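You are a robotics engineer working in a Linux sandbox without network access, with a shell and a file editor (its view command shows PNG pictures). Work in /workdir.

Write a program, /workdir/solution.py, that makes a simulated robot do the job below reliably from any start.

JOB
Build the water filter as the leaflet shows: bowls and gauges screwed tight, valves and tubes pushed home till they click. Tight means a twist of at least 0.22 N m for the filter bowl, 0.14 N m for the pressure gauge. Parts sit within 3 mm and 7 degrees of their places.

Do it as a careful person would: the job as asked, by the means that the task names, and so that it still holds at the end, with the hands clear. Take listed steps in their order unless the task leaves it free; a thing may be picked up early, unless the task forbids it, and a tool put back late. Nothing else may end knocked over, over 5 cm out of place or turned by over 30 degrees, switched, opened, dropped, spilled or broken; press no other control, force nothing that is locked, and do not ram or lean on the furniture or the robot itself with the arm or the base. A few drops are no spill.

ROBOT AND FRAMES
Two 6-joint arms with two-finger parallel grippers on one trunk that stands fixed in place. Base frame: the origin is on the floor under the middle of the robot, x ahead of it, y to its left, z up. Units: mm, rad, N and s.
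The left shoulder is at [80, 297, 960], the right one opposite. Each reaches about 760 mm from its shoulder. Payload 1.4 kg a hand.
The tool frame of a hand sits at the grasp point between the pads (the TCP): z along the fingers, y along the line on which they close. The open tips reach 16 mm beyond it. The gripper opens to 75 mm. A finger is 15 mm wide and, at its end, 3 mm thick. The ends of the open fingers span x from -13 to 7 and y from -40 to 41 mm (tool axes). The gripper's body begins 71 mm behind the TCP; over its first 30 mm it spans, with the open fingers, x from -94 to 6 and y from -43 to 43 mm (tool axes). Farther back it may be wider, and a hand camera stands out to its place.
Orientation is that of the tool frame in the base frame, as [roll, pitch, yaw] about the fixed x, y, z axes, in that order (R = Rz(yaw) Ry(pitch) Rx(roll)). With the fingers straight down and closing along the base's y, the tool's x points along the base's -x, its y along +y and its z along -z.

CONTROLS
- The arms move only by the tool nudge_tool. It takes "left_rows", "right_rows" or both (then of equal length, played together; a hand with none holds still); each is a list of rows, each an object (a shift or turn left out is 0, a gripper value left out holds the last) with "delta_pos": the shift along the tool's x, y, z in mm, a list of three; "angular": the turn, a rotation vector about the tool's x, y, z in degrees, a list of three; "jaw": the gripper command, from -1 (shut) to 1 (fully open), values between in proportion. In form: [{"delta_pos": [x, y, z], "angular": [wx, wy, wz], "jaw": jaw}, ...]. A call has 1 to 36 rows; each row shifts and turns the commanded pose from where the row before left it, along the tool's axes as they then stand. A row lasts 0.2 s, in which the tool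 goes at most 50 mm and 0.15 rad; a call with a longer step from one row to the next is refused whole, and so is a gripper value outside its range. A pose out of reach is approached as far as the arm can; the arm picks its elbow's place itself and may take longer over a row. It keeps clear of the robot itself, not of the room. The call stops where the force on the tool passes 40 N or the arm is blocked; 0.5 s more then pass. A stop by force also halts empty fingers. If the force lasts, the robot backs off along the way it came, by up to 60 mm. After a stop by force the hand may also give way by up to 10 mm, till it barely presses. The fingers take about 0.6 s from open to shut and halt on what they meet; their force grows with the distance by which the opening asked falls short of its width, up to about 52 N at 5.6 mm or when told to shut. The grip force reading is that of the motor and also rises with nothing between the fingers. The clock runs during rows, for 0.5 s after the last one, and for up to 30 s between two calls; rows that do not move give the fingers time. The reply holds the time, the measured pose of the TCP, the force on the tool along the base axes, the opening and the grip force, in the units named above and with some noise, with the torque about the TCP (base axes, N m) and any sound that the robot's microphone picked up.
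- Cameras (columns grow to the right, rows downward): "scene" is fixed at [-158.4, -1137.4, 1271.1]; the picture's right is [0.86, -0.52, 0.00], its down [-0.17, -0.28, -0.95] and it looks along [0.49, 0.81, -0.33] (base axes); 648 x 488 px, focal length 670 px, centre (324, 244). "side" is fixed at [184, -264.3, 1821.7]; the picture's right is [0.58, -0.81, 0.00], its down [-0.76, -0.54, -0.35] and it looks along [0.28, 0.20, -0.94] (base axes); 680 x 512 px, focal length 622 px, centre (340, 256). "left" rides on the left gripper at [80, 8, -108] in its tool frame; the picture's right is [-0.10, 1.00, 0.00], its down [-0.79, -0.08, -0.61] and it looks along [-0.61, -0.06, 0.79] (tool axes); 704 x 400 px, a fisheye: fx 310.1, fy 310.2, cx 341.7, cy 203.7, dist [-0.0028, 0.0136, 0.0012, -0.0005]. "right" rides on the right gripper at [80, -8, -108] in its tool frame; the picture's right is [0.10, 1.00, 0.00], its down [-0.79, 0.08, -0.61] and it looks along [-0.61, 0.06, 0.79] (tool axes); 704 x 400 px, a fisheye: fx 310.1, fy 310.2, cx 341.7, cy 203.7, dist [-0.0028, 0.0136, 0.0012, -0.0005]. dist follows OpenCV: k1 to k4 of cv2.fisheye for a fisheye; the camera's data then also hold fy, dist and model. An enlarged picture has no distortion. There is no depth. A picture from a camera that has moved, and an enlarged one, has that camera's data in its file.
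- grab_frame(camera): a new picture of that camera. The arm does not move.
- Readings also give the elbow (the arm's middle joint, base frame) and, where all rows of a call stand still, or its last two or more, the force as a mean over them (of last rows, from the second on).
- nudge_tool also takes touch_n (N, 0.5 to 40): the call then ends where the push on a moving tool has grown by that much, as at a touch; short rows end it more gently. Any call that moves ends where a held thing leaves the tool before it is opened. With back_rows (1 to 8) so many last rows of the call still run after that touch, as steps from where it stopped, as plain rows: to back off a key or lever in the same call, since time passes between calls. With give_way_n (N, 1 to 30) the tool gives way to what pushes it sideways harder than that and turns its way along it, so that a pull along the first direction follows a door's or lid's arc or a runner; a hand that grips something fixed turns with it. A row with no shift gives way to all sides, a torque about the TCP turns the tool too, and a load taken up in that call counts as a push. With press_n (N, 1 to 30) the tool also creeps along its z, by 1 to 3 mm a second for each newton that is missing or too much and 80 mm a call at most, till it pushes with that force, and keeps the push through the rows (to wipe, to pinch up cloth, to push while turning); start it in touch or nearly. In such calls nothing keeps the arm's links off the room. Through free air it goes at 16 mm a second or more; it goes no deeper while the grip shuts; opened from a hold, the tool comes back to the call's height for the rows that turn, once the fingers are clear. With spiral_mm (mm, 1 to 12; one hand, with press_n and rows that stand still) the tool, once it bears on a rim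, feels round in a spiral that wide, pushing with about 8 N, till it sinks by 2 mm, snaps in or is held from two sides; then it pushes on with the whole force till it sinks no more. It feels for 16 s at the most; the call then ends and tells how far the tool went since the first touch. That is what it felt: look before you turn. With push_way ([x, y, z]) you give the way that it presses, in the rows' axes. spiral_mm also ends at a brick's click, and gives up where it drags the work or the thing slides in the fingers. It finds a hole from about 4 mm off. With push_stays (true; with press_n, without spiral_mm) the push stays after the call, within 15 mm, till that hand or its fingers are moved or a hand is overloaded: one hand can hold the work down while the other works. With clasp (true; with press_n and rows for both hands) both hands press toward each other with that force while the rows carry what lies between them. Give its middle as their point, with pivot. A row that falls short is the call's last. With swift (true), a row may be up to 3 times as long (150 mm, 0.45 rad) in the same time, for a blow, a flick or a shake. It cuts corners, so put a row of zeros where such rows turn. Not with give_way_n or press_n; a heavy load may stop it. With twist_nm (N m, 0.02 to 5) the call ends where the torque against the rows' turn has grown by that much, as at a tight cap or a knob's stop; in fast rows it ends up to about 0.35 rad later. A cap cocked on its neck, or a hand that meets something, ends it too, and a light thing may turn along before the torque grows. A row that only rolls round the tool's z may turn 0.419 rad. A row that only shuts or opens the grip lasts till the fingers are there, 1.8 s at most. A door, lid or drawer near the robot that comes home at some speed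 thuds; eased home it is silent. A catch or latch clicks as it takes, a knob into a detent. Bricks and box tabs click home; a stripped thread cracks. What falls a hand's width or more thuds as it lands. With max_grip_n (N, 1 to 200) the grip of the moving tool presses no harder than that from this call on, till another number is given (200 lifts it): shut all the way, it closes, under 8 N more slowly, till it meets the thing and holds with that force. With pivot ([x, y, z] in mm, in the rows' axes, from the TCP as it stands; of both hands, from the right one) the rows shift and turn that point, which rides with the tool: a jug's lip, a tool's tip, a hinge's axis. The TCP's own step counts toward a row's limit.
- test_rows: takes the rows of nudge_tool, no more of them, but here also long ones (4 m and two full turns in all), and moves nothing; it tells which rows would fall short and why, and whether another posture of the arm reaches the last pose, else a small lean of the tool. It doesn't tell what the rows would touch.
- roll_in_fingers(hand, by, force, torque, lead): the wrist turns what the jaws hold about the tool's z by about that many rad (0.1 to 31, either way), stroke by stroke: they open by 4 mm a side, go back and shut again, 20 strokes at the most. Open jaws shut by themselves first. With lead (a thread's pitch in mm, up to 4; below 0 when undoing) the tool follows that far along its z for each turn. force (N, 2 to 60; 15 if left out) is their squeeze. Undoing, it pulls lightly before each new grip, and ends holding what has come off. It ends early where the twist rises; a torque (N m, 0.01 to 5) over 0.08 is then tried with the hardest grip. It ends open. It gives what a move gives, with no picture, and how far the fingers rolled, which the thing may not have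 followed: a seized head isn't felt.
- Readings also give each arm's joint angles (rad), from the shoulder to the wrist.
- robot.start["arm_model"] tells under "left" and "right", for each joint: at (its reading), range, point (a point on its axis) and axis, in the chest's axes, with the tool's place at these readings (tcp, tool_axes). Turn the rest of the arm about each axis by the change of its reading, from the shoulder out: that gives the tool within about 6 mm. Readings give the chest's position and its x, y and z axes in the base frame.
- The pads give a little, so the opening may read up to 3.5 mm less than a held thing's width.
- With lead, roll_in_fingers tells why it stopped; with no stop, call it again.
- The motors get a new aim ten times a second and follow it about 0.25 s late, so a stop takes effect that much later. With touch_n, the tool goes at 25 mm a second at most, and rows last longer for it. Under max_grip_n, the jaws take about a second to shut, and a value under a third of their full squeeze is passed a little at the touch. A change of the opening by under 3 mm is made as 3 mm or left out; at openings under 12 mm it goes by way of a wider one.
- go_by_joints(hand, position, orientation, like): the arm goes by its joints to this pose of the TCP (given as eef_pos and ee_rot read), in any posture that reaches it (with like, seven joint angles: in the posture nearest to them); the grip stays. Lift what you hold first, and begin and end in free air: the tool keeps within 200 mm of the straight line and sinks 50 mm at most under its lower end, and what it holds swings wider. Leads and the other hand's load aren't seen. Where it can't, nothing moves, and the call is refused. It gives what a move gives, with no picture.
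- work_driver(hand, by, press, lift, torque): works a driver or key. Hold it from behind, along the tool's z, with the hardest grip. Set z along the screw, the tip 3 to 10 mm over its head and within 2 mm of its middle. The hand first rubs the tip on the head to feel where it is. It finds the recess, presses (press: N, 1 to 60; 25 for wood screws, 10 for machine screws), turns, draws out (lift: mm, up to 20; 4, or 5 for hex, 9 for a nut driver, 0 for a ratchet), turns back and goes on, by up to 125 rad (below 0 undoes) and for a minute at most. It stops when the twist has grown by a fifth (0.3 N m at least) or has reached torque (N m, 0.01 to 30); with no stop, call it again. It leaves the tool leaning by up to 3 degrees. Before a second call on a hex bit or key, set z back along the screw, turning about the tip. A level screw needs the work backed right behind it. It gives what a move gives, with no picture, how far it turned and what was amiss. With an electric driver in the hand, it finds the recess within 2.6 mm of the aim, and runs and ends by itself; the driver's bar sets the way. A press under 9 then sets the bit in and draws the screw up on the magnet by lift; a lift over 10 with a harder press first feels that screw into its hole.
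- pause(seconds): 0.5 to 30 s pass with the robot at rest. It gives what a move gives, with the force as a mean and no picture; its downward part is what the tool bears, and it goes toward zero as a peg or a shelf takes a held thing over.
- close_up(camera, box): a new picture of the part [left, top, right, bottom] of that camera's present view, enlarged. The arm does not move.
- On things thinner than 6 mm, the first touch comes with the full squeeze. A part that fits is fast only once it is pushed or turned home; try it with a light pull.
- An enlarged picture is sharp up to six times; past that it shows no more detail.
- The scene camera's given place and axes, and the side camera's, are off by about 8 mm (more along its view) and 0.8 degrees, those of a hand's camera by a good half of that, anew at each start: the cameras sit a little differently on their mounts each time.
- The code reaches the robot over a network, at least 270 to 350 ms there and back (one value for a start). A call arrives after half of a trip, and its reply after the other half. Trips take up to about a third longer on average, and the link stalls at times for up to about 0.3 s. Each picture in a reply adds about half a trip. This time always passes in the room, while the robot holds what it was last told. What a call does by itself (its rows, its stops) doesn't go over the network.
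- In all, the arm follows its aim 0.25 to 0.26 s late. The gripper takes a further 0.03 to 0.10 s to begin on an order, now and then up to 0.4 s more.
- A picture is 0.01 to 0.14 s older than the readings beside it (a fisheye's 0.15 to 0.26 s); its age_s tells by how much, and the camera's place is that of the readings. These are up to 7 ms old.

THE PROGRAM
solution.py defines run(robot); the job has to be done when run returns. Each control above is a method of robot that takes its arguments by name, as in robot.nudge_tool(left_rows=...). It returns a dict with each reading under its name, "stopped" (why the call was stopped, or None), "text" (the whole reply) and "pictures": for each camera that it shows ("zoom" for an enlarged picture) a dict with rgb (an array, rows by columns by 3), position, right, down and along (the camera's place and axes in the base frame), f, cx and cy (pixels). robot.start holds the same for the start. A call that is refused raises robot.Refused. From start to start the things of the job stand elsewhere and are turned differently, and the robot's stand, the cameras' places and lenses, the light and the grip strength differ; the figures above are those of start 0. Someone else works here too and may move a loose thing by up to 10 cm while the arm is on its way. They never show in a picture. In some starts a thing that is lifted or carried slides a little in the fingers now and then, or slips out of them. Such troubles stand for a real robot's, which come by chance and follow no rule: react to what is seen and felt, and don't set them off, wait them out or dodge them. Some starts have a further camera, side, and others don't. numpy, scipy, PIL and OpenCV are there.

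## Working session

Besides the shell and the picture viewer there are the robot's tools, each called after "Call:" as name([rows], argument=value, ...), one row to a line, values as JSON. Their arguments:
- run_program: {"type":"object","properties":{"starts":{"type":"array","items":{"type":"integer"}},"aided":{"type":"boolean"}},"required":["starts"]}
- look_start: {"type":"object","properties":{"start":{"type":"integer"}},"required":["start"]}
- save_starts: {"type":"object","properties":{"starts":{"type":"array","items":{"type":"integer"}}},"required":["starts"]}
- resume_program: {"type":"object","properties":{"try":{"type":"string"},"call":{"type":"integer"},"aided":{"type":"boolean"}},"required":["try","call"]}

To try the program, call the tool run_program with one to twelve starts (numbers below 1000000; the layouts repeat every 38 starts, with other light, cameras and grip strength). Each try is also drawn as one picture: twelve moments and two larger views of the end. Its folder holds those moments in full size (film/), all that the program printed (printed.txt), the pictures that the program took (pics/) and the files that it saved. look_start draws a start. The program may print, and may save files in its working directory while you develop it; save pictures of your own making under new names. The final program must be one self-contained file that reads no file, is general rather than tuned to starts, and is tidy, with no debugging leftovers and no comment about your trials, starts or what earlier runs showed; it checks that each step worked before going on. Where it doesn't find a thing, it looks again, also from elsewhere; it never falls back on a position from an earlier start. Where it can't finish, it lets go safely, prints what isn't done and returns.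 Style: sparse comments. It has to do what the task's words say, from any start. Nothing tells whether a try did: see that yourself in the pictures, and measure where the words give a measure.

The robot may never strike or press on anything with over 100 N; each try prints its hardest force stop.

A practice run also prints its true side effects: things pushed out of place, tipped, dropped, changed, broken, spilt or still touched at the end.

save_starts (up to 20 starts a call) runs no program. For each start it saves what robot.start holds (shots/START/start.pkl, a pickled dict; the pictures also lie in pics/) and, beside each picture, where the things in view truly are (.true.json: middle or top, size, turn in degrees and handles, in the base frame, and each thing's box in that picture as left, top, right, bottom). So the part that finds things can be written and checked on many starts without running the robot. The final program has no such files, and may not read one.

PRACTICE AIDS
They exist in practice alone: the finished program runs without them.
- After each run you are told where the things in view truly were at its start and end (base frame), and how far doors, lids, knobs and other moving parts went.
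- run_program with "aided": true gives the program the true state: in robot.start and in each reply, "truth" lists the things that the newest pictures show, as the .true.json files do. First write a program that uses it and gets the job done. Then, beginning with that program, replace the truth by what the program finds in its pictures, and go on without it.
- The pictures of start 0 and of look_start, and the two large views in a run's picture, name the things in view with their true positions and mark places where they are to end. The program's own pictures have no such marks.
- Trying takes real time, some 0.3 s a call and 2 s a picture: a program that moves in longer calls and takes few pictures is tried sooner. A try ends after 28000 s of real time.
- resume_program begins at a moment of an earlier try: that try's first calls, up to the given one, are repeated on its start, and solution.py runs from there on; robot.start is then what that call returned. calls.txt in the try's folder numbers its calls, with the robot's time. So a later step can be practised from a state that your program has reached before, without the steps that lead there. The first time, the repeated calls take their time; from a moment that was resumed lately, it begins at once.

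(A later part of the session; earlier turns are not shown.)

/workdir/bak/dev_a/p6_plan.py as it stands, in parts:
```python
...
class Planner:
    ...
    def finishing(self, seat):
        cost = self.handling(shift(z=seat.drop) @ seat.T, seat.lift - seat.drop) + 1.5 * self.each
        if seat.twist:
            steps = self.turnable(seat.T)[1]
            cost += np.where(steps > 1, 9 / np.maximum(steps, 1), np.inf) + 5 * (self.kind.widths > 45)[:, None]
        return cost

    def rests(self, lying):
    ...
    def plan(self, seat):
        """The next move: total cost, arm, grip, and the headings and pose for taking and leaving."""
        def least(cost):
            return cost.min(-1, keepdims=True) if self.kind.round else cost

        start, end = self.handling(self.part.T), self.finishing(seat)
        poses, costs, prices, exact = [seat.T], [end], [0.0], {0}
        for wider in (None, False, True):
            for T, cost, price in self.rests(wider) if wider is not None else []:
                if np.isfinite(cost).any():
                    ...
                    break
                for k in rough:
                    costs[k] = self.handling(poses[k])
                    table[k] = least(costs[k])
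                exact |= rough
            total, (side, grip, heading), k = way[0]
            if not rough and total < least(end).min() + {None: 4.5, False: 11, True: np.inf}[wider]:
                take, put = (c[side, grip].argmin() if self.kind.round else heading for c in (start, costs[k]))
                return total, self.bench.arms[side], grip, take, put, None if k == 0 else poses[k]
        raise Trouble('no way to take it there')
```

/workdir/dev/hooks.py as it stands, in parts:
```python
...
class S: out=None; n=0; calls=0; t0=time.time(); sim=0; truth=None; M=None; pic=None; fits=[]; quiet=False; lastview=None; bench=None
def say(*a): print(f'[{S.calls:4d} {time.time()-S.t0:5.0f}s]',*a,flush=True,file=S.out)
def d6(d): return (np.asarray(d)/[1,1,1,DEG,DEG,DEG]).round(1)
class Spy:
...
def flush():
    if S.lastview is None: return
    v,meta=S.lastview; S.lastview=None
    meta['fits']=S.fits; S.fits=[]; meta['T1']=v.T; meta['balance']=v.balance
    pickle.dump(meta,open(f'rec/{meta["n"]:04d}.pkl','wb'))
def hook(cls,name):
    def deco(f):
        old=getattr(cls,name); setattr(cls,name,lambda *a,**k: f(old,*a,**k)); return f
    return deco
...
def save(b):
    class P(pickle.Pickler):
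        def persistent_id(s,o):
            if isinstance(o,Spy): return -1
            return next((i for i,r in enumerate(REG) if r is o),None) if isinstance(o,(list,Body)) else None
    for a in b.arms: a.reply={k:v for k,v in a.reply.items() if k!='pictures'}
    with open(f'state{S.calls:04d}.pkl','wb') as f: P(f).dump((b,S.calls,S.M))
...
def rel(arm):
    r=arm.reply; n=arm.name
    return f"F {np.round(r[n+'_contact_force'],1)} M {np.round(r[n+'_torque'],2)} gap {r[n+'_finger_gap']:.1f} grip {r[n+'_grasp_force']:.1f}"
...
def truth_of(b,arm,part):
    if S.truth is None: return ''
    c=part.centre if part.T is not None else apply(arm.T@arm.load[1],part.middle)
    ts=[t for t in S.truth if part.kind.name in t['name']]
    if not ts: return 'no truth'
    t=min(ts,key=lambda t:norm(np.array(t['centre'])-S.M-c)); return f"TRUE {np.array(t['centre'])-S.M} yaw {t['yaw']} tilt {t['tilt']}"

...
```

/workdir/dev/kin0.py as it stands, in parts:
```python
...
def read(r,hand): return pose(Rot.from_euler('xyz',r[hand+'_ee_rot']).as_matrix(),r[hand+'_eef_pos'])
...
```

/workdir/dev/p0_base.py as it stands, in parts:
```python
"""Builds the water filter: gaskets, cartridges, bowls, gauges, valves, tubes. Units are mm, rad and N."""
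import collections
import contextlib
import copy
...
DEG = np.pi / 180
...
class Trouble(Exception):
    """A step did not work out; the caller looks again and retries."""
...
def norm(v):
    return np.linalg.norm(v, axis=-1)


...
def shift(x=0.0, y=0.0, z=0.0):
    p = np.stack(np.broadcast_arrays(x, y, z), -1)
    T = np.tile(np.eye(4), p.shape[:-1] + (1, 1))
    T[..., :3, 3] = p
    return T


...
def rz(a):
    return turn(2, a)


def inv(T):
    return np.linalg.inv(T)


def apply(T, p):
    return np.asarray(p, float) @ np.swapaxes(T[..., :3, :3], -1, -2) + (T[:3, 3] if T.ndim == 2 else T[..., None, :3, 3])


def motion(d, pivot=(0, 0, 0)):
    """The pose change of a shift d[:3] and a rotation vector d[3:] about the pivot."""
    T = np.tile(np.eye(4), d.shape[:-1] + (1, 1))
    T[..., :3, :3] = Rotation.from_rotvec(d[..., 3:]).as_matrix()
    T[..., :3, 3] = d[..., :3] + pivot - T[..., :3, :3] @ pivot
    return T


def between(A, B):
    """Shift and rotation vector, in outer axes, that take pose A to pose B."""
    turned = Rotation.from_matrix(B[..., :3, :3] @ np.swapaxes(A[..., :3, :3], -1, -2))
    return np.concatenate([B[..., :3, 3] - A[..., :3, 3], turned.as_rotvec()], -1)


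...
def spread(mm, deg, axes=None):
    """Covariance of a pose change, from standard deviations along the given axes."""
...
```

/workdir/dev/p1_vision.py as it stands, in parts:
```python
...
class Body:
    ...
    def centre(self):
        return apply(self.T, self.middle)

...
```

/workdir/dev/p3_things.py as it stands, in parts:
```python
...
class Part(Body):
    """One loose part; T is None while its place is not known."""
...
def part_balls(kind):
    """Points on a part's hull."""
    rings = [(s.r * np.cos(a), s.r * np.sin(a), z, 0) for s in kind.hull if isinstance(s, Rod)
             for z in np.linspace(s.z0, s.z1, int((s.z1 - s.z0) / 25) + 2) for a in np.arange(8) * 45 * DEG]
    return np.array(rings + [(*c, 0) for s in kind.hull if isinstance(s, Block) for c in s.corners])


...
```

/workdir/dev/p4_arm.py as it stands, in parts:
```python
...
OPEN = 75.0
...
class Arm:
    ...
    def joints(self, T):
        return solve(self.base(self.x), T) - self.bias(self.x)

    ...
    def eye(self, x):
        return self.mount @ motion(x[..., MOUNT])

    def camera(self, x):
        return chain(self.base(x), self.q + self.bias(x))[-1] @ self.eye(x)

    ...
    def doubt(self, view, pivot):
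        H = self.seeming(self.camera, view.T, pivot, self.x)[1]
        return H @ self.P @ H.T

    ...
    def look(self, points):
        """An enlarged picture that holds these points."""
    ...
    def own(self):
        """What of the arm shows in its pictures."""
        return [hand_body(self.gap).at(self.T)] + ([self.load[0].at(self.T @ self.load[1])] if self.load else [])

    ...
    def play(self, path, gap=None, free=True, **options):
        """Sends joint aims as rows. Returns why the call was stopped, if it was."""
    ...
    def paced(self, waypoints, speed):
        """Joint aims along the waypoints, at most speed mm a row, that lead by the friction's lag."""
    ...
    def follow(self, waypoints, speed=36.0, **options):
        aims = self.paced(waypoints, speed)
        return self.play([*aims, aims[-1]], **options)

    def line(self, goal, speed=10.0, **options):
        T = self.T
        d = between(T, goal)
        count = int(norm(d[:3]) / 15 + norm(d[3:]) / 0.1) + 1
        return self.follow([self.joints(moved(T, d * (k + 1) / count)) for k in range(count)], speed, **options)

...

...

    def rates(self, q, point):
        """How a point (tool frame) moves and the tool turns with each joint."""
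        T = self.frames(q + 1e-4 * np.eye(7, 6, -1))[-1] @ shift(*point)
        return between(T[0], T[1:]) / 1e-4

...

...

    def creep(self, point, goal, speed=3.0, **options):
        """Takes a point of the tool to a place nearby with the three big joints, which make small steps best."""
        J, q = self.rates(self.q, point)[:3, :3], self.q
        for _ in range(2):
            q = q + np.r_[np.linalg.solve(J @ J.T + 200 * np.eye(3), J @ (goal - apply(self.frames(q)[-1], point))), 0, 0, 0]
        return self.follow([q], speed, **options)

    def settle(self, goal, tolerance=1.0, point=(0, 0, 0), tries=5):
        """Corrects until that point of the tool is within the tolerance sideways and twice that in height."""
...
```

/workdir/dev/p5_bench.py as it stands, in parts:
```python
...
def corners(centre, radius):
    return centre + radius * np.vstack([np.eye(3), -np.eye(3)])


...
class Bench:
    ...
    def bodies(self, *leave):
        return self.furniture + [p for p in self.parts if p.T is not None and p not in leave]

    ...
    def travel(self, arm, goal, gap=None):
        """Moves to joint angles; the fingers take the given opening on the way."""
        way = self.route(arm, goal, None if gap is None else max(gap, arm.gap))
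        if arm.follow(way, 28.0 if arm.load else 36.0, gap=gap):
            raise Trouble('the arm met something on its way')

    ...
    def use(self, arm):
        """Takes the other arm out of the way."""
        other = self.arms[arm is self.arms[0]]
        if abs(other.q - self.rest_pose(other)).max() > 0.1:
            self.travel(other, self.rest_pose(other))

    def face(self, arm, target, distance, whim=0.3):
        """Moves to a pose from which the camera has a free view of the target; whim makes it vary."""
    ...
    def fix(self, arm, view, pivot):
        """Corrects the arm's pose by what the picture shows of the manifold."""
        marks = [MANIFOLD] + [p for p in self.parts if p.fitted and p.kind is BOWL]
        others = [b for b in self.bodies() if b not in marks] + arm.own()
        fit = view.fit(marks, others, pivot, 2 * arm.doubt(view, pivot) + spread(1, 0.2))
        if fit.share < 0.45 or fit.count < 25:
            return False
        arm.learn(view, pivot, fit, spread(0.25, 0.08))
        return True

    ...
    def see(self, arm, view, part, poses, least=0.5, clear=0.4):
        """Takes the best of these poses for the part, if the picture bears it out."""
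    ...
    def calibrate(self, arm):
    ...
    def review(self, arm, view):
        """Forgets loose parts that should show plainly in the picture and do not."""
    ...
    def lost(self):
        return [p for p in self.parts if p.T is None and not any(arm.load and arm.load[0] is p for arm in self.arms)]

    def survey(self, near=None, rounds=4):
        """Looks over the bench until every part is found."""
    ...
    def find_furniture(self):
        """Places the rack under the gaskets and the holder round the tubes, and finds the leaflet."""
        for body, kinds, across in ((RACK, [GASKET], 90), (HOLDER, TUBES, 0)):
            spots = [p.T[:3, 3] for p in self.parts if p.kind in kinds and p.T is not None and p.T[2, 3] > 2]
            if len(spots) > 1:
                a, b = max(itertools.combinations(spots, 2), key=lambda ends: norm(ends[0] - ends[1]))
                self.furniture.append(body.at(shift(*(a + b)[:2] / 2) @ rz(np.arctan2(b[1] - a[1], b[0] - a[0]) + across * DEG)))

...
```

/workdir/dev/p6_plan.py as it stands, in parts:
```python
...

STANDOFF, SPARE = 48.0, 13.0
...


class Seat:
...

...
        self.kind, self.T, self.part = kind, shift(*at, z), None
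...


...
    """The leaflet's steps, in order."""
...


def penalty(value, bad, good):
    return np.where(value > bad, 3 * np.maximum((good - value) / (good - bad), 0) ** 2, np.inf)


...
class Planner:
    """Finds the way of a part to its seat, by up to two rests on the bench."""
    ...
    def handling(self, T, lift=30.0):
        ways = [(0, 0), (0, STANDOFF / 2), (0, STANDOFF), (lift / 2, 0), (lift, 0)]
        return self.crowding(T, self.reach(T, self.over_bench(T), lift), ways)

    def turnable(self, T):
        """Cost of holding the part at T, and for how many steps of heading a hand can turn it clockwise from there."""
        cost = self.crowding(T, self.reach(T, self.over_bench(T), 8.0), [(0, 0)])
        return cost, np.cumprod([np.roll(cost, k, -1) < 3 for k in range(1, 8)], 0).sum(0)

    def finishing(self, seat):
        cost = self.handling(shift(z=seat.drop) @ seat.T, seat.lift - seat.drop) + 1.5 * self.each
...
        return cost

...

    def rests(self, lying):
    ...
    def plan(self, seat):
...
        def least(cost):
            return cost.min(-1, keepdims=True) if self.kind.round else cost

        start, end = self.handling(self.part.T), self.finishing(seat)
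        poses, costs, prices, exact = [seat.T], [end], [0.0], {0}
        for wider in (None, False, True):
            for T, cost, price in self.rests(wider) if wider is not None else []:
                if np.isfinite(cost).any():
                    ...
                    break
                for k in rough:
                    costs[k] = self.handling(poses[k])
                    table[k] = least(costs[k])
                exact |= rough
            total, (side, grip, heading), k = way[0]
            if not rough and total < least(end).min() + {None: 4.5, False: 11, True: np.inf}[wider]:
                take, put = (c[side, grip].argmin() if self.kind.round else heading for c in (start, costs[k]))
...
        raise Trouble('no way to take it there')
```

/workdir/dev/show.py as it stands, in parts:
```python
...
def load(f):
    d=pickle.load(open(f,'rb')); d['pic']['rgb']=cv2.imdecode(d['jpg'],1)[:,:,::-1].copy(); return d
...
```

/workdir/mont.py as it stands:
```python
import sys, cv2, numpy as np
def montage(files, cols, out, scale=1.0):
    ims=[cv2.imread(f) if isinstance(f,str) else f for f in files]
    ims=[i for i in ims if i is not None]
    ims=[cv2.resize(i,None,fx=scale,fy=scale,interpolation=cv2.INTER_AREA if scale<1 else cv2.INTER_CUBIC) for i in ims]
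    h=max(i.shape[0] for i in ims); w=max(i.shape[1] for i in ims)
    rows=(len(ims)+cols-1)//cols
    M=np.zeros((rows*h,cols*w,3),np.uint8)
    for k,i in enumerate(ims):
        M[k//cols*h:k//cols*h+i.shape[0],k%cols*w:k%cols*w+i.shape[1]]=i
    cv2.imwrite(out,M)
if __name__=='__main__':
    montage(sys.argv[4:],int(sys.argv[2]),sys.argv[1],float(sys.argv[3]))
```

```bash
cd /workdir/dev
python3 - <<'E'
def sub(f,a,b,n=1):
    s=open(f).read(); assert s.count(a)>=1,(f,a); open(f,'w').write(s.replace(a,b) if n==0 else s.replace(a,b,n))
s=open('p6_plan.py').read()
i=s.index("class Seat:"); j=s.index("def penalty")
s=s[:i]+'''class Seat:
    """Where a part is to end, and heights above that: where it enters its fitting, up to where it then
    slides freely, where it is brought in, and where it is let go."""

    def __init__(self, kind, at, z, entry, free, lift, drop=0.0):
        self.kind, self.T, self.part = kind, shift(*at, z), None
        self.entry, self.free, self.lift, self.drop = entry, free, lift, drop


def steps():
    """The leaflet's steps, in order."""
    return [[Seat(GASKET, p, DECK, 19.4, 0, 45, drop=10) for p in NECKS],
            [Seat(k, p, NECK_TOP, 15.1, 0, 30) for k, p in zip(CARTRIDGES, NECKS)],
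            [Seat(BOWL, p, DECK + 6, 13.4, 8.7, 112, drop=8) for p in NECKS],
            [Seat(GAUGE, p, DECK, 10.8, 5, 26) for p in STUDS],
            [Seat(k, p, DECK + 4, 15.7, 5, 30) for k, p in zip(VALVES, STUBS)],
            [Seat(k, p, DECK + 37, 15, 5, 30) for k, p in zip(TUBES, STUBS)]]


'''+s[j:]
open('p6_plan.py','w').write(s)
sub('p6_plan.py','''        if seat.twist:
            steps = self.turnable(seat.T)[1]
            cost += np.where(steps > 1, 9 / np.maximum(steps, 1), np.inf) + 5 * (self.kind.widths > 45)[:, None]
        return cost
''','''        if self.kind is GAUGE:
            span = self.turnable(seat.T)[1]
            cost += np.where(span > 1, 9 / np.maximum(span, 1), np.inf)
        return cost

    def wrench(self, T):
        """The best arm, grip, first heading and number of headings to screw the part at T."""
        span = self.turnable(T)[1]
        cost = self.handling(T, 8.0) + 2 * self.each + np.where(span > 1, 20 / np.maximum(span, 1), np.inf)
        cost += 9 * (self.kind.widths > self.kind.widths.min())[:, None]
        side, grip, heading = best = np.unravel_index(np.argmin(cost), cost.shape)
        if np.isinf(cost[best]):
            raise Trouble('no way to turn it')
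        return self.bench.arms[side], grip, heading, span[best]
''')
sub('p6_plan.py',"return total, self.bench.arms[side], grip, take, put, None if k == 0 else poses[k]",
"return Move(total, self.bench.arms[side], grip, take, put, poses[k] @ rz(HEADINGS[put] - HEADINGS[take]), k == 0)")
sub('p6_plan.py',"STANDOFF, SPARE = 48.0, 13.0\n","STANDOFF, SPARE = 48.0, 13.0\nMove = collections.namedtuple('Move', 'cost arm grip take put goal last')\n")
sub('p6_plan.py','"""The next move: total cost, arm, grip, and the headings and pose for taking and leaving."""','"""The next move, with the cost of all that remain."""')
sub('p0_base.py',"import contextlib","import collections\nimport contextlib")
sub('p4_arm.py','''    def rates(self''','''    def relax(self, gap=None):
        self.play([self.q] * 2, gap)

    def rates(self''')
sub('p5_bench.py',"view.fit(marks, others, pivot, 2 * arm.doubt(view, pivot) + spread(1, 0.2))","view.fit(marks, others, pivot, 2 * arm.doubt(view, pivot) + spread(1, 0.2))")
E
cat > p7_hand.py <<'E'
# ---------------------------------------------------------------- handling

def unspun(prior, kind, T):
    """A round part's turn about its own axis does not show."""
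    keep = np.eye(6) - kind.round * np.outer(np.r_[0, 0, 0, T[:3, 2]], np.r_[0, 0, 0, T[:3, 2]])
    return keep @ prior @ keep


class Hands(Bench):
    """Takes parts, carries them and puts them down."""

    def refresh(self, arm, part):
        """Looks at a part and its neighbours from above. Returns whether all are where they were."""
        near = [p for p in self.parts if p.T is not None and not p.fitted and norm(p.centre - part.centre) < 170]
        before = [p.centre for p in near]
        self.face(arm, part.centre, 250)
        view = arm.look(corners(part.centre, 150))
        self.review(arm, view)
        for p in sorted(near, key=lambda p: p is part):
            if p.T is not None:
                p.doubt = 3.0
                self.see(arm, view, p, [p.T], 0.6, 0.7)
        return all(p.T is not None and norm(p.centre - c) < 6 for p, c in zip(near, before))

    def take(self, arm, part, grip, heading):
        kind, grasp, back = part.kind, part.kind.grasps[grip, heading], shift(z=-STANDOFF)
        self.use(arm)
        self.travel(arm, arm.joints(part.T @ grasp @ back), min(kind.widths[grip] + SPARE, OPEN))
        for part.doubt in (4.0, 1.5, 1.0):
            arm.settle(part.T @ grasp @ back, 3.0)
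            if not self.see(arm, arm.look(corners(part.centre, 1.1 * part.radius + 12)), part, [part.T]):
                part.T = None
                raise Trouble(f'the {kind.name} is not where it was')
            if part.doubt < 4 and norm(between(arm.T, part.T @ grasp @ back)[:3]) < 5:
                break
        self.reach_in(arm, part.T @ grasp)
        arm.grip(kind.force)
        arm.load, part.home, part.T = (part, inv(arm.T) @ part.T), part.T, None
        if not kind.widths[grip] * (0.5 if kind is GASKET else 0.95) - 4 < arm.gap < kind.widths[grip] + 4:
            raise Trouble(f'the fingers missed the {kind.name}')
        if arm.line(shift(z=30) @ arm.T):
            raise Trouble(f'the {kind.name} did not come up')
        if kind is not GASKET:
            self.see_held(arm, self.look_held(arm), [1.5, 1, 1.5], [1.2, 2.5, 1.2])

    def reach_in(self, arm, goal):
        arm.settle(goal @ shift(z=-14), 1.5)
        arm.settle(goal, 1.2)

    def held(self, arm):
        return arm.T @ arm.load[1]

    def look_held(self, arm, extra=()):
        return arm.look(np.vstack([apply(self.held(arm), part_balls(arm.load[0].kind)[:, :3]), corners(arm.T[:3, 3], 35), *extra]))

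    def see_held(self, arm, view, mm=(1, 0.5, 1), deg=(1, 2, 1)):
        """Corrects how the part lies in the fingers."""
        part, T = arm.load[0], self.held(arm)
        view.T, view.contrast = arm.camera(arm.x), 0.01
        others = self.bodies() + arm.own()[:1]
        fit = view.fit([part.at(T)], others, arm.T[:3, 3], unspun(spread(mm, deg, arm.T), part.kind, T))
        if fit.share < 0.6:
            slid = view.fit([part.at(T)], others, arm.T[:3, 3], unspun(spread([4, 1, 4], [2, 8, 2], arm.T), part.kind, T))
            fit = slid if slid.share > fit.share + 0.12 else fit
        seen = fit.share > 0.45 and fit.count > 30
        if seen:
            arm.load = part, inv(arm.T) @ motion(fit.step, arm.T[:3, 3]) @ T
        return seen

    def let_go(self, arm):
        """Opens the fingers a little and backs them off."""
        arm.relax()
        part, part.T, arm.load = arm.load[0], self.held(arm), None
        arm.relax(min(max(arm.gap, part.kind.widths.min()) + SPARE, OPEN))
        arm.line(arm.T @ shift(z=-STANDOFF))

    def bring(self, arm, T):
        self.travel(arm, arm.joints(T @ inv(arm.load[1])))

    def put_down(self, arm, T):
        part = arm.load[0]
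        self.bring(arm, shift(z=30) @ T)
        if part.kind is not GASKET:
            self.see_held(arm, self.look_held(arm))
        arm.settle(shift(z=8) @ T @ inv(arm.load[1]), 1.5)
        arm.creep(apply(arm.load[1], part.middle), apply(T, part.middle) - 3 * Z, free=False)
        self.let_go(arm)
        part.T, part.doubt = shift(*(part.centre - apply(T, part.middle))[:2]) @ T, 3.0

    def look_over(self, arm, at):
        """Looks at the held part and the manifold round a place, and corrects what is known of both."""
        view = self.look_held(arm, [[(0, np.clip(at[1] + y, -180, 180), DECK) for y in (-120, 120)], corners(at, 60)])
        self.fix(arm, view, at)
        return arm.load[0].kind is GASKET or self.see_held(arm, view)

    def align(self, arm, goal, tolerance):
        """Brings the held part to a pose over the manifold."""
        for turn in range(5):
            arm.settle(goal @ inv(arm.load[1]), tolerance if turn else 2.5, arm.load[1][:3, 3])
            seen = self.look_over(arm, goal[:3, 3] - 20 * Z)
            miss = between(self.held(arm), goal)
            if turn and seen and norm(miss[:2]) < 1.5 * tolerance and norm(miss[3:5]) < 2 * DEG and abs(miss[5]) < 3 * DEG:
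                return
        raise Trouble('the part could not be lined up')


E
cat > p8_job.py <<'E'
# ---------------------------------------------------------------- the job

class Job(Hands):
    """Puts each part into its seat."""

    def enter(self, arm, seat, goal):
        """Lowers the held part into its fitting; where it lands on the rim, it is tried a little aside."""
        depth = min(seat.entry - seat.free, 7)
        for k in range(8):
            self.align(arm, shift(z=seat.entry + 6) @ goal, 1.3)
            aside = apply(rz(2.4 * k), X * (0, 0, 1.3, 1.3, 1.3, 2.2, 2.2, 2.2)[k])
            for z in (1.5, -depth - 2):
                arm.creep(arm.load[1][:3, 3], goal[:3, 3] + aside + (seat.entry + z) * Z, free=z > 0)
            arm.relax()
            self.look_over(arm, goal[:3, 3])
            off = self.held(arm)[:3, 3] - goal[:3, 3]
            if off[2] < seat.entry - 0.6 * depth and norm(off[:2]) < 4:
                return
            arm.line(shift(z=seat.entry + 6 - off[2]) @ arm.T)
        raise Trouble(f'the {seat.kind.name} does not go in')

    def push(self, arm, force):
        """Bears straight down on the held part, and eases off again."""
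        lead = arm.lead(arm.q, arm.load[1][:3, 3], force)
        return arm.play([arm.q + u * lead for u in (0.3, 0.55, 0.8, 1, 1, 1, 1, 0.5, 0, 0)], free=False)

    def fit_gasket(self, arm, seat, goal):
        self.align(arm, shift(z=seat.entry + 8) @ goal, 1.5)
        # held more loosely, the ring is round again
        arm.play([arm.command] * 3, 46.0)
        arm.line(shift(z=seat.drop + 2) @ goal @ inv(arm.load[1]), 5.0)
        self.let_go(arm)

    def fit_cartridge(self, arm, seat, goal):
        self.enter(arm, seat, goal)
        arm.creep(arm.load[1][:3, 3], goal[:3, 3] - 3 * Z, free=False)
        self.push(arm, 6.0)
        self.let_go(arm)

    def fit_bowl(self, arm, seat, goal):
        part = arm.load[0]
        self.align(arm, shift(z=seat.lift - 5) @ goal, 1.5)
        self.enter(arm, seat, goal)
        self.let_go(arm)
        part.T = shift(z=seat.free) @ seat.T
        arm, grip, heading, span = Planner(self, part).wrench(part.T)
        grasp = BOWL.grasps[grip, heading]
        self.use(arm)
        self.travel(arm, arm.joints(part.T @ grasp @ shift(z=-STANDOFF)), BOWL.widths[grip] + SPARE + 2)
        self.fix(arm, self.look_seat(arm, part), part.centre)
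        self.reach_in(arm, part.T @ grasp)
        self.screw(arm, seat, part, grasp, span, 28.0, 3.0)
        return arm

    def fit_gauge(self, arm, seat, goal):
        part = arm.load[0]
        self.enter(arm, seat, goal)
        grasp = goal[:3, :3] @ inv(arm.load[1])[:3]
        part.T, arm.load = shift(z=seat.free) @ seat.T, None
        self.screw(arm, seat, part, grasp, span, 18.0, 1.0)

    def screw(self, arm, seat, part, grasp, span, force, pitch):
        """Turns the part in strokes. The grip is just so firm that the pads slip once it is well tight."""
        angles, axis, free = np.linspace(0, span * 15 - 4, span + 1) * DEG, apply(inv(grasp), grasp[2, 3] * Z), []
        for _ in range(60):
            arm.grip(force)
            aims = arm.paced([arm.joints(shift(z=-pitch * a / (2 * np.pi)) @ part.T @ rz(-a) @ grasp) for a in angles[1:]], 20.0)
            aims = [q + arm.lead(q, axis, 2.5) for q in aims]
            if arm.play([*aims, aims[-1]], free=False):
                raise Trouble(f'the hand met something while turning the {part.kind.name}')
            twist = arm.twist(axis)
            arm.relax()
            arm.relax(arm.gap + SPARE + 3)
            part.T = shift(z=-min(pitch * angles[-1] / (2 * np.pi), part.T[2, 3] - seat.T[2, 3])) @ part.T
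            tight = twist > np.median(free or [0.15]) + 0.25
            if tight:
                return arm.line(arm.T @ shift(z=-STANDOFF))
            free.append(twist)
            arm.follow([arm.joints(part.T @ rz(-a) @ grasp) for a in angles[-2::-1]], 30.0)
            arm.settle(part.T @ grasp, 2.0)
        raise Trouble(f'the {part.kind.name} does not get tight')

    def look_seat(self, arm, part):
        ends = [(0, np.clip(part.centre[1] + y, -180, 180), DECK) for y in (-110, 110)]
        return arm.look(np.vstack([corners(part.centre, part.radius + 10), ends]))

    def check(self, arm, seat, part):
        """Whether the part is seen to sit in its seat."""
        for turn in range(3):
            part.T = seat.T
            if turn:
                self.face(arm, part.centre, 240, turn)
            view = self.look_seat(arm, part)
            if self.fix(arm, view, part.centre):
                view.contrast = 0.01
                fit = view.fit([part], self.bodies(part) + arm.own(), part.centre, unspun(spread(2.5, 3), part.kind, part.T))
                if fit.share > 0.55 and fit.count > 25:
                    part.T = motion(fit.step, part.centre) @ part.T
                    if norm(fit.step[:3]) < 3 and norm(fit.step[3:]) < 6 * DEG:
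                        return True
        part.T = None
        return False

    def fill(self, seat):
        """Takes a part to the seat, by way of rests on the bench if need be."""
        for _ in range(6):
            part, move = self.choose(seat)
            if not self.refresh(move.arm, part):
                continue
            self.take(move.arm, part, move.grip, move.take)
            if move.last:
                self.bring(move.arm, shift(z=seat.lift) @ move.goal)
                fit = {GASKET: self.fit_gasket, BOWL: self.fit_bowl, GAUGE: self.fit_gauge}.get(part.kind, self.fit_cartridge)
                arm = fit(move.arm, seat, move.goal) or move.arm
                if not self.check(arm, seat, part):
                    raise Trouble(f'the {part.kind.name} is not in its seat')
                seat.part, part.T, part.fitted = part, seat.T, True
                return
            self.put_down(move.arm, move.goal)
        raise Trouble('too many moves')

    def choose(self, seat):
        if self.lost():
            self.survey()
        moves = []
        for part in sorted((p for p in self.parts if p.kind is seat.kind and p.T is not None and not p.fitted),
                           key=lambda p: norm(p.centre - seat.T[:3, 3])):
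            with contextlib.suppress(Trouble):
                return part, Planner(self, part).plan(seat)
        raise Trouble(f'no {seat.kind.name} can be taken')

    def begin(self):
        for arm in self.arms:
            self.calibrate(arm)
        self.survey()
        self.find_furniture()
        self.floor = 0.0
E
python3 - <<'E'
def sub(f,a,b,n=1):
    s=open(f).read(); assert s.count(a)>=1,(f,a); open(f,'w').write(s.replace(a,b) if n==0 else s.replace(a,b,n))
sub('p4_arm.py','''    def creep(self''','''    def twist(self, point):
        """The torque that holds the tool back from turning clockwise about the vertical through the point."""
        lever = -self.T[:3, :3] @ point / 1000
        return (self.reply[self.name + '_torque'] + np.cross(lever, self.reply[self.name + '_contact_force']))[2]

    def creep(self''')
E
cat >> hooks.py <<'E'
@hook(Planner,'plan')
def _(old,p,seat):
    t=time.time(); m=old(p,seat); k=p.kind
    say(f'plan {k.name} at {p.part.centre.round()} c{m.cost:.1f} {m.arm.name} h{k.levels[m.grip]:.0f} t{k.tilts[m.grip]/DEG:.0f} {m.take*15}>{m.put*15}','seat' if m.last else f'rest {m.goal[:3,3].round()} {m.goal[2,2]:.0f}',f'{time.time()-t:.1f}s'); return m
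@hook(Arm,'creep')
def _(old,arm,point,goal,*a,**k):
    r=old(arm,point,goal,*a,**k); say('   creep to',np.round(goal,1),'got',apply(arm.T,point).round(1),rel(arm)); return r
@hook(Arm,'twist')
def _(old,arm,*a):
    r=old(arm,*a); say(f'   twist {r:.2f}',rel(arm)); return r
@hook(Job,'check')
def _(old,b,arm,seat,part):
    r=old(b,arm,seat,part); q=Part(part.kind); q.T=seat.T
    say('check',part.kind.name,r,None if part.T is None else d6(between(seat.T,part.T)),truth_of(b,arm,q),'want',apply(seat.T,[0,0,part.kind.height/2])); return r
@hook(Job,'fill')
def _(old,b,seat):
    try: return old(b,seat)
    finally: save(b)
def feet(name):
    return [(np.round(np.array(t['centre'][:2])-S.M[:2]).tolist(),t['foot_top_z'][0]-740,t['yaw'],t['tilt']) for t in S.truth if name in t['name'] and t['foot_top_z'][0]>760]
E
cat > ../solution.py <<'E'
import sys
sys.path.insert(0,'/workdir/dev')
from hooks import *
def run(robot):
    b=Job(Spy(robot)); S.quiet=True
    try:
        b.begin(); b.steps=steps(); save(b)
        for step in b.steps[:3]:
            for seat in step: b.fill(seat)
    except Trouble as t: say('TROUBLE',t)
    finally: flush()
E
python3 -c "import hooks"; grep -n "def truth_of" -A6 hooks.py | head -3
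```

```text
106:def truth_of(b,arm,part):
107-    if S.truth is None: return ''
108-    c=part.centre if part.T is not None else apply(arm.T@arm.load[1],part.middle)
```

Call:
run_program(starts=[39,40,41], aided=true)

```text
start 39: the program ran to its end; ended at 181 s after 115 calls; force stops 0; side effects: none; picture: runs/026_start39/film.png
truly, at the start (base frame, mm): bowl gasket middle [415.0, 173.0, 755.0], turned -90.0 degrees; sediment cartridge middle [430.0, 405.0, 782.0], turned 173.0 degrees; bowl gasket middle [415.0, 85.0, 755.0], turned -90.0 degrees; carbon cartridge middle [368.0, 260.0, 782.0], turned -136.0 degrees; bowl gasket middle [415.0, -3.0, 755.0], turned -90.0 degrees; polishing cartridge middle [519.0, 492.0, 782.0], turned -70.0 degrees; filter bowl middle [368.0, -351.0, 767.0], turned 0.0 degrees; filter bowl middle [441.0, -165.0, 767.0], turned -39.0 degrees; filter bowl middle [691.0, -197.0, 767.0], turned 144.0 degrees; pressure gauge middle [446.0, 270.0, 757.0], turned 8.0 degrees; inlet valve middle [371.0, 490.0, 751.0], turned -59.0 degrees; inlet tube middle [492.0, -280.0, 781.0], turned -90.0 degrees; pressure gauge middle [567.0, 399.0, 757.0], turned 127.0 degrees; outlet valve middle [489.0, -42.0, 751.0], turned -2.0 degrees; outlet tube middle [548.0, -280.0, 781.0], turned -90.0 degrees
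truly, at the end (base frame, mm): bowl gasket middle [568.0, 166.0, 786.0], turned -14.0 degrees; sediment cartridge middle [430.0, 405.0, 782.0], turned 173.0 degrees; bowl gasket middle [415.0, 85.0, 755.0], turned -90.0 degrees; carbon cartridge middle [368.0, 260.0, 782.0], turned -136.0 degrees; bowl gasket middle [415.0, -3.0, 755.0], turned -90.0 degrees; polishing cartridge middle [519.0, 492.0, 782.0], turned -70.0 degrees; filter bowl middle [368.0, -351.0, 767.0], turned 0.0 degrees; filter bowl middle [441.0, -165.0, 767.0], turned -39.0 degrees; filter bowl middle [691.0, -197.0, 767.0], turned 144.0 degrees; pressure gauge middle [446.0, 270.0, 757.0], turned 8.0 degrees; inlet valve middle [371.0, 490.0, 751.0], turned -59.0 degrees; inlet tube middle [492.0, -280.0, 781.0], turned -90.0 degrees; pressure gauge middle [567.0, 399.0, 757.0], turned 127.0 degrees; outlet valve middle [489.0, -42.0, 751.0], turned -2.0 degrees; outlet tube middle [548.0, -280.0, 781.0], turned -90.0 degrees; leaflet middle [754.0, 85.0, 873.0], turned -90.0 degrees

start 40: the program ran to its end; ended at 183 s after 109 calls; force stops 0; side effects: none; picture: runs/026_start40/film.png
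truly, at the start (base frame, mm): bowl gasket middle [365.0, 123.0, 755.0], turned -90.0 degrees; sediment cartridge middle [658.0, 301.0, 782.0], turned 30.0 degrees; bowl gasket middle [365.0, 35.0, 755.0], turned -90.0 degrees; carbon cartridge middle [500.0, 386.0, 782.0], turned -176.0 degrees; bowl gasket middle [365.0, -53.0, 755.0], turned -90.0 degrees; polishing cartridge middle [377.0, 223.0, 782.0], turned -150.0 degrees; filter bowl middle [351.0, -217.0, 767.0], turned 61.0 degrees; filter bowl middle [393.0, -431.0, 767.0], turned -105.0 degrees; filter bowl middle [632.0, -299.0, 767.0], turned -82.0 degrees; pressure gauge middle [578.0, 433.0, 757.0], turned 112.0 degrees; inlet valve middle [316.0, 227.0, 751.0], turned -9.0 degrees; inlet tube middle [442.0, -330.0, 781.0], turned -90.0 degrees; pressure gauge middle [550.0, 298.0, 757.0], turned 110.0 degrees; outlet valve middle [328.0, -411.0, 751.0], turned 19.0 degrees; outlet tube middle [498.0, -330.0, 781.0], turned -90.0 degrees
truly, at the end (base frame, mm): bowl gasket middle [525.0, 116.0, 785.0], turned -118.0 degrees; sediment cartridge middle [658.0, 301.0, 782.0], turned 30.0 degrees; bowl gasket middle [365.0, 35.0, 755.0], turned -90.0 degrees; carbon cartridge middle [500.0, 386.0, 782.0], turned -176.0 degrees; bowl gasket middle [365.0, -53.0, 755.0], turned -90.0 degrees; polishing cartridge middle [377.0, 223.0, 782.0], turned -150.0 degrees; filter bowl middle [351.0, -217.0, 767.0], turned 61.0 degrees; filter bowl middle [393.0, -431.0, 767.0], turned -105.0 degrees; filter bowl middle [632.0, -299.0, 767.0], turned -82.0 degrees; pressure gauge middle [578.0, 433.0, 757.0], turned 112.0 degrees; inlet valve middle [316.0, 227.0, 751.0], turned -9.0 degrees; inlet tube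 middle [442.0, -330.0, 781.0], turned -90.0 degrees; pressure gauge middle [550.0, 298.0, 757.0], turned 110.0 degrees; outlet valve middle [328.0, -411.0, 751.0], turned 19.0 degrees; outlet tube middle [498.0, -330.0, 781.0], turned -90.0 degrees; leaflet middle [695.0, 18.0, 873.0], turned -92.0 degrees

start 41: the program ran to its end; ended at 140 s after 96 calls; force stops 0; side effects: none; picture: runs/026_start41/film.png
truly, at the start (base frame, mm): bowl gasket middle [365.0, 73.0, 755.0], turned -90.0 degrees; sediment cartridge middle [477.0, 387.0, 782.0], turned -14.0 degrees; bowl gasket middle [365.0, -15.0, 755.0], turned -90.0 degrees; carbon cartridge middle [409.0, 202.0, 782.0], turned -73.0 degrees; bowl gasket middle [365.0, -103.0, 755.0], turned -90.0 degrees; polishing cartridge middle [301.0, 312.0, 782.0], turned 3.0 degrees; filter bowl middle [361.0, -469.0, 767.0], turned 143.0 degrees; filter bowl middle [324.0, -341.0, 767.0], turned -166.0 degrees; filter bowl middle [539.0, -248.0, 767.0], turned 163.0 degrees; pressure gauge middle [551.0, 189.0, 757.0], turned -168.0 degrees; inlet valve middle [327.0, 213.0, 751.0], turned -163.0 degrees; inlet tube middle [442.0, -380.0, 781.0], turned -90.0 degrees; pressure gauge middle [356.0, 412.0, 757.0], turned 0.0 degrees; outlet valve middle [370.0, -205.0, 751.0], turned -128.0 degrees; outlet tube middle [498.0, -380.0, 781.0], turned -90.0 degrees
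truly, at the end (base frame, mm): bowl gasket middle [361.0, 74.0, 755.0], turned -89.0 degrees; sediment cartridge middle [477.0, 387.0, 782.0], turned -14.0 degrees; bowl gasket middle [365.0, -15.0, 755.0], turned -90.0 degrees; carbon cartridge middle [409.0, 202.0, 782.0], turned -73.0 degrees; bowl gasket middle [365.0, -103.0, 755.0], turned -90.0 degrees; polishing cartridge middle [301.0, 312.0, 782.0], turned 3.0 degrees; filter bowl middle [361.0, -469.0, 767.0], turned 143.0 degrees; filter bowl middle [324.0, -341.0, 767.0], turned -166.0 degrees; filter bowl middle [539.0, -248.0, 767.0], turned 163.0 degrees; pressure gauge middle [551.0, 189.0, 757.0], turned -168.0 degrees; inlet valve middle [327.0, 213.0, 751.0], turned -163.0 degrees; inlet tube middle [442.0, -380.0, 781.0], turned -90.0 degrees; pressure gauge middle [356.0, 412.0, 757.0], turned 0.0 degrees; outlet valve middle [370.0, -205.0, 751.0], turned -128.0 degrees; outlet tube middle [498.0, -380.0, 781.0], turned -90.0 degrees; leaflet middle [704.0, -15.0, 873.0], turned -90.0 degrees
```

```bash
cd /workdir/dev; for s in 39 40 41; do echo == $s; sed -n '/plan /,$p' ../runs/026_start$s/log.txt | cut -c1-200; done
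```

```text
== 39
[  79   139s] plan gasket at [-150.   89.   15.] c4.0 left h3 t15 270>345 seat 0.2s
[  83   145s]    see gasket True (array([-150.8,   -0.9,   14.7]), 'err [-0.8 -0.9 -0.3] yaw 32/-90.0 tilt 0.1/0')
[  83   146s]    see carbon cartridge True (array([-197.8,  173.3,   44.5]), 'err [-0.8 -1.7  2.5] yaw -21/-136.0 tilt 0.4/0')
[  83   146s]    see gauge True (array([-119.2,  185.3,   13.7]), 'err [-0.2  0.3 -1.8] yaw 22/8.0 tilt 0.5/0')
[  83   146s]    see gasket True (array([-150.6,   87.5,   14.6]), 'err [-0.6 -0.5 -0.4] yaw -6/-90.0 tilt 0.4/0')
[  86   150s]    see gasket True (array([-149.4,   87.2,   14.7]), 'err [ 0.6 -0.8 -0.3] yaw 54/-90.0 tilt 0.4/0')
[  89   152s]    see gasket True (array([-149.2,   87.1,   14.8]), 'err [ 0.8 -0.9 -0.2] yaw 49/-90.0 tilt 0.4/0')
[  93   158s]    grip F [ 0.4 -0.1  3.8] M [ 0.04  0.07 -0.07] gap 34.7 grip 4.7
[  94   160s]    route 3 0.1s
[ 115   195s] check gasket False None TRUE [ 3. 81. 46.] yaw -14.0 tilt 29 want [ 8.5 80.  33. ]
[ 115   195s] TROUBLE the gasket is not in its seat
== 40
[  74   133s] plan gasket at [-149.   88.   15.] c3.5 left h3 t0 270>240 seat 0.3s
[  77   137s]    see gasket True (array([-149.6,   -0.5,   15. ]), 'err [ 0.4 -0.5  0. ] yaw 68/-90.0 tilt 0.3/0')
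[  77   137s]    see inlet valve True (array([-195.6,  191.1,    9.2]), 'err [-3.4  0.7  2.3] yaw 81/-9.0 tilt 90.1/90')
[  77   137s]    see polishing cartridge True (array([-139.2,  187.1,   44.9]), 'err [-1.2 -0.9  2.9] yaw -29/-150.0 tilt 0.4/0')
[  77   138s]    see gasket True (array([-150. ,   87.8,   15.3]), 'err [ 0.  -0.2  0.3] yaw 18/-90.0 tilt 0.2/0')
[  80   142s]    see gasket True (array([-149.1,   87.4,   14.7]), 'err [ 0.9 -0.6 -0.3] yaw 22/-90.0 tilt 0.5/0')
[  81   143s]    see gasket True (array([-149.1,   87.4,   14.8]), 'err [ 0.9 -0.6 -0.2] yaw 24/-90.0 tilt 0.6/0')
[  86   148s]    grip F [ 0.9 -0.7  2.6] M [-0.02  0.09  0.07] gap 32.2 grip 5.0
[  87   150s]    route 3 0.1s
[ 109   185s] check gasket False None TRUE [10. 81. 45.] yaw -118.0 tilt 27 want [ 8.5 80.  33. ]
[ 109   185s] TROUBLE the gasket is not in its seat
== 41
[  79   133s] plan gasket at [-148.   89.   15.] c4.0 left h3 t15 285>315 seat 0.3s
[  83   138s]    see gasket True (array([-147.8,   -0.3,   15.3]), 'err [ 2.2 -0.3  0.3] yaw 57/-90.0 tilt 0.3/0')
[  83   138s]    see inlet valve True (array([-191.7,  227.3,    9.3]), 'err [3.2 0.9 2.4] yaw -73/-163.0 tilt 90.0/90')
[  83   138s]    see carbon cartridge True (array([-106.4,  216. ,   44.4]), 'err [-0.4 -1.   2.4] yaw -26/-73.0 tilt 0.3/0')
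[  83   138s]    see gasket True (array([-148.4,   87.9,   14.9]), 'err [ 1.6 -0.1 -0.1] yaw 3/-90.0 tilt 0.1/0')
[  87   143s]    see gasket True (array([-148.9,   86.6,   15. ]), 'err [ 1.1 -1.4 -0. ] yaw 44/-90.0 tilt 0.7/0')
[  88   144s]    see gasket True (array([-148.9,   86.5,   14.9]), 'err [ 1.1 -1.5 -0.1] yaw 41/-90.0 tilt 0.7/0')
[  95   150s]    grip F [1.3 0.9 0.6] M [-0.04  0.16  0.01] gap 46.2 grip 9.8
[  96   152s]    STOP nudge_tool stopped in row 6 (left hand): the held thing left the tool; the commanded pose is now the measured one
[  96   152s] TROUBLE the gasket did not come up
```

```bash
cd /workdir/dev; ls ../runs/026_start39/rec | tail -8 | tr '\n' ' '; ls ../runs/026_start40/rec | tail -8| tr '\n' ' '; python3 show.py 026 3 0.62 026_start39:104r 026_start39:110r 026_start39:113r 026_start40:98r 026_start40:104r 026_start40:107r; sed -n '/gasket/,$p' ../runs/018_start38/solution.py | head -40
```

```text
0083.pkl 0086.pkl 0089.pkl 0099.pkl 0102.pkl 0109.pkl 0112.pkl 0115.pkl 0077.pkl 0080.pkl 0081.pkl 0093.pkl 0097.pkl 0103.pkl 0106.pkl 0109.pkl 
```

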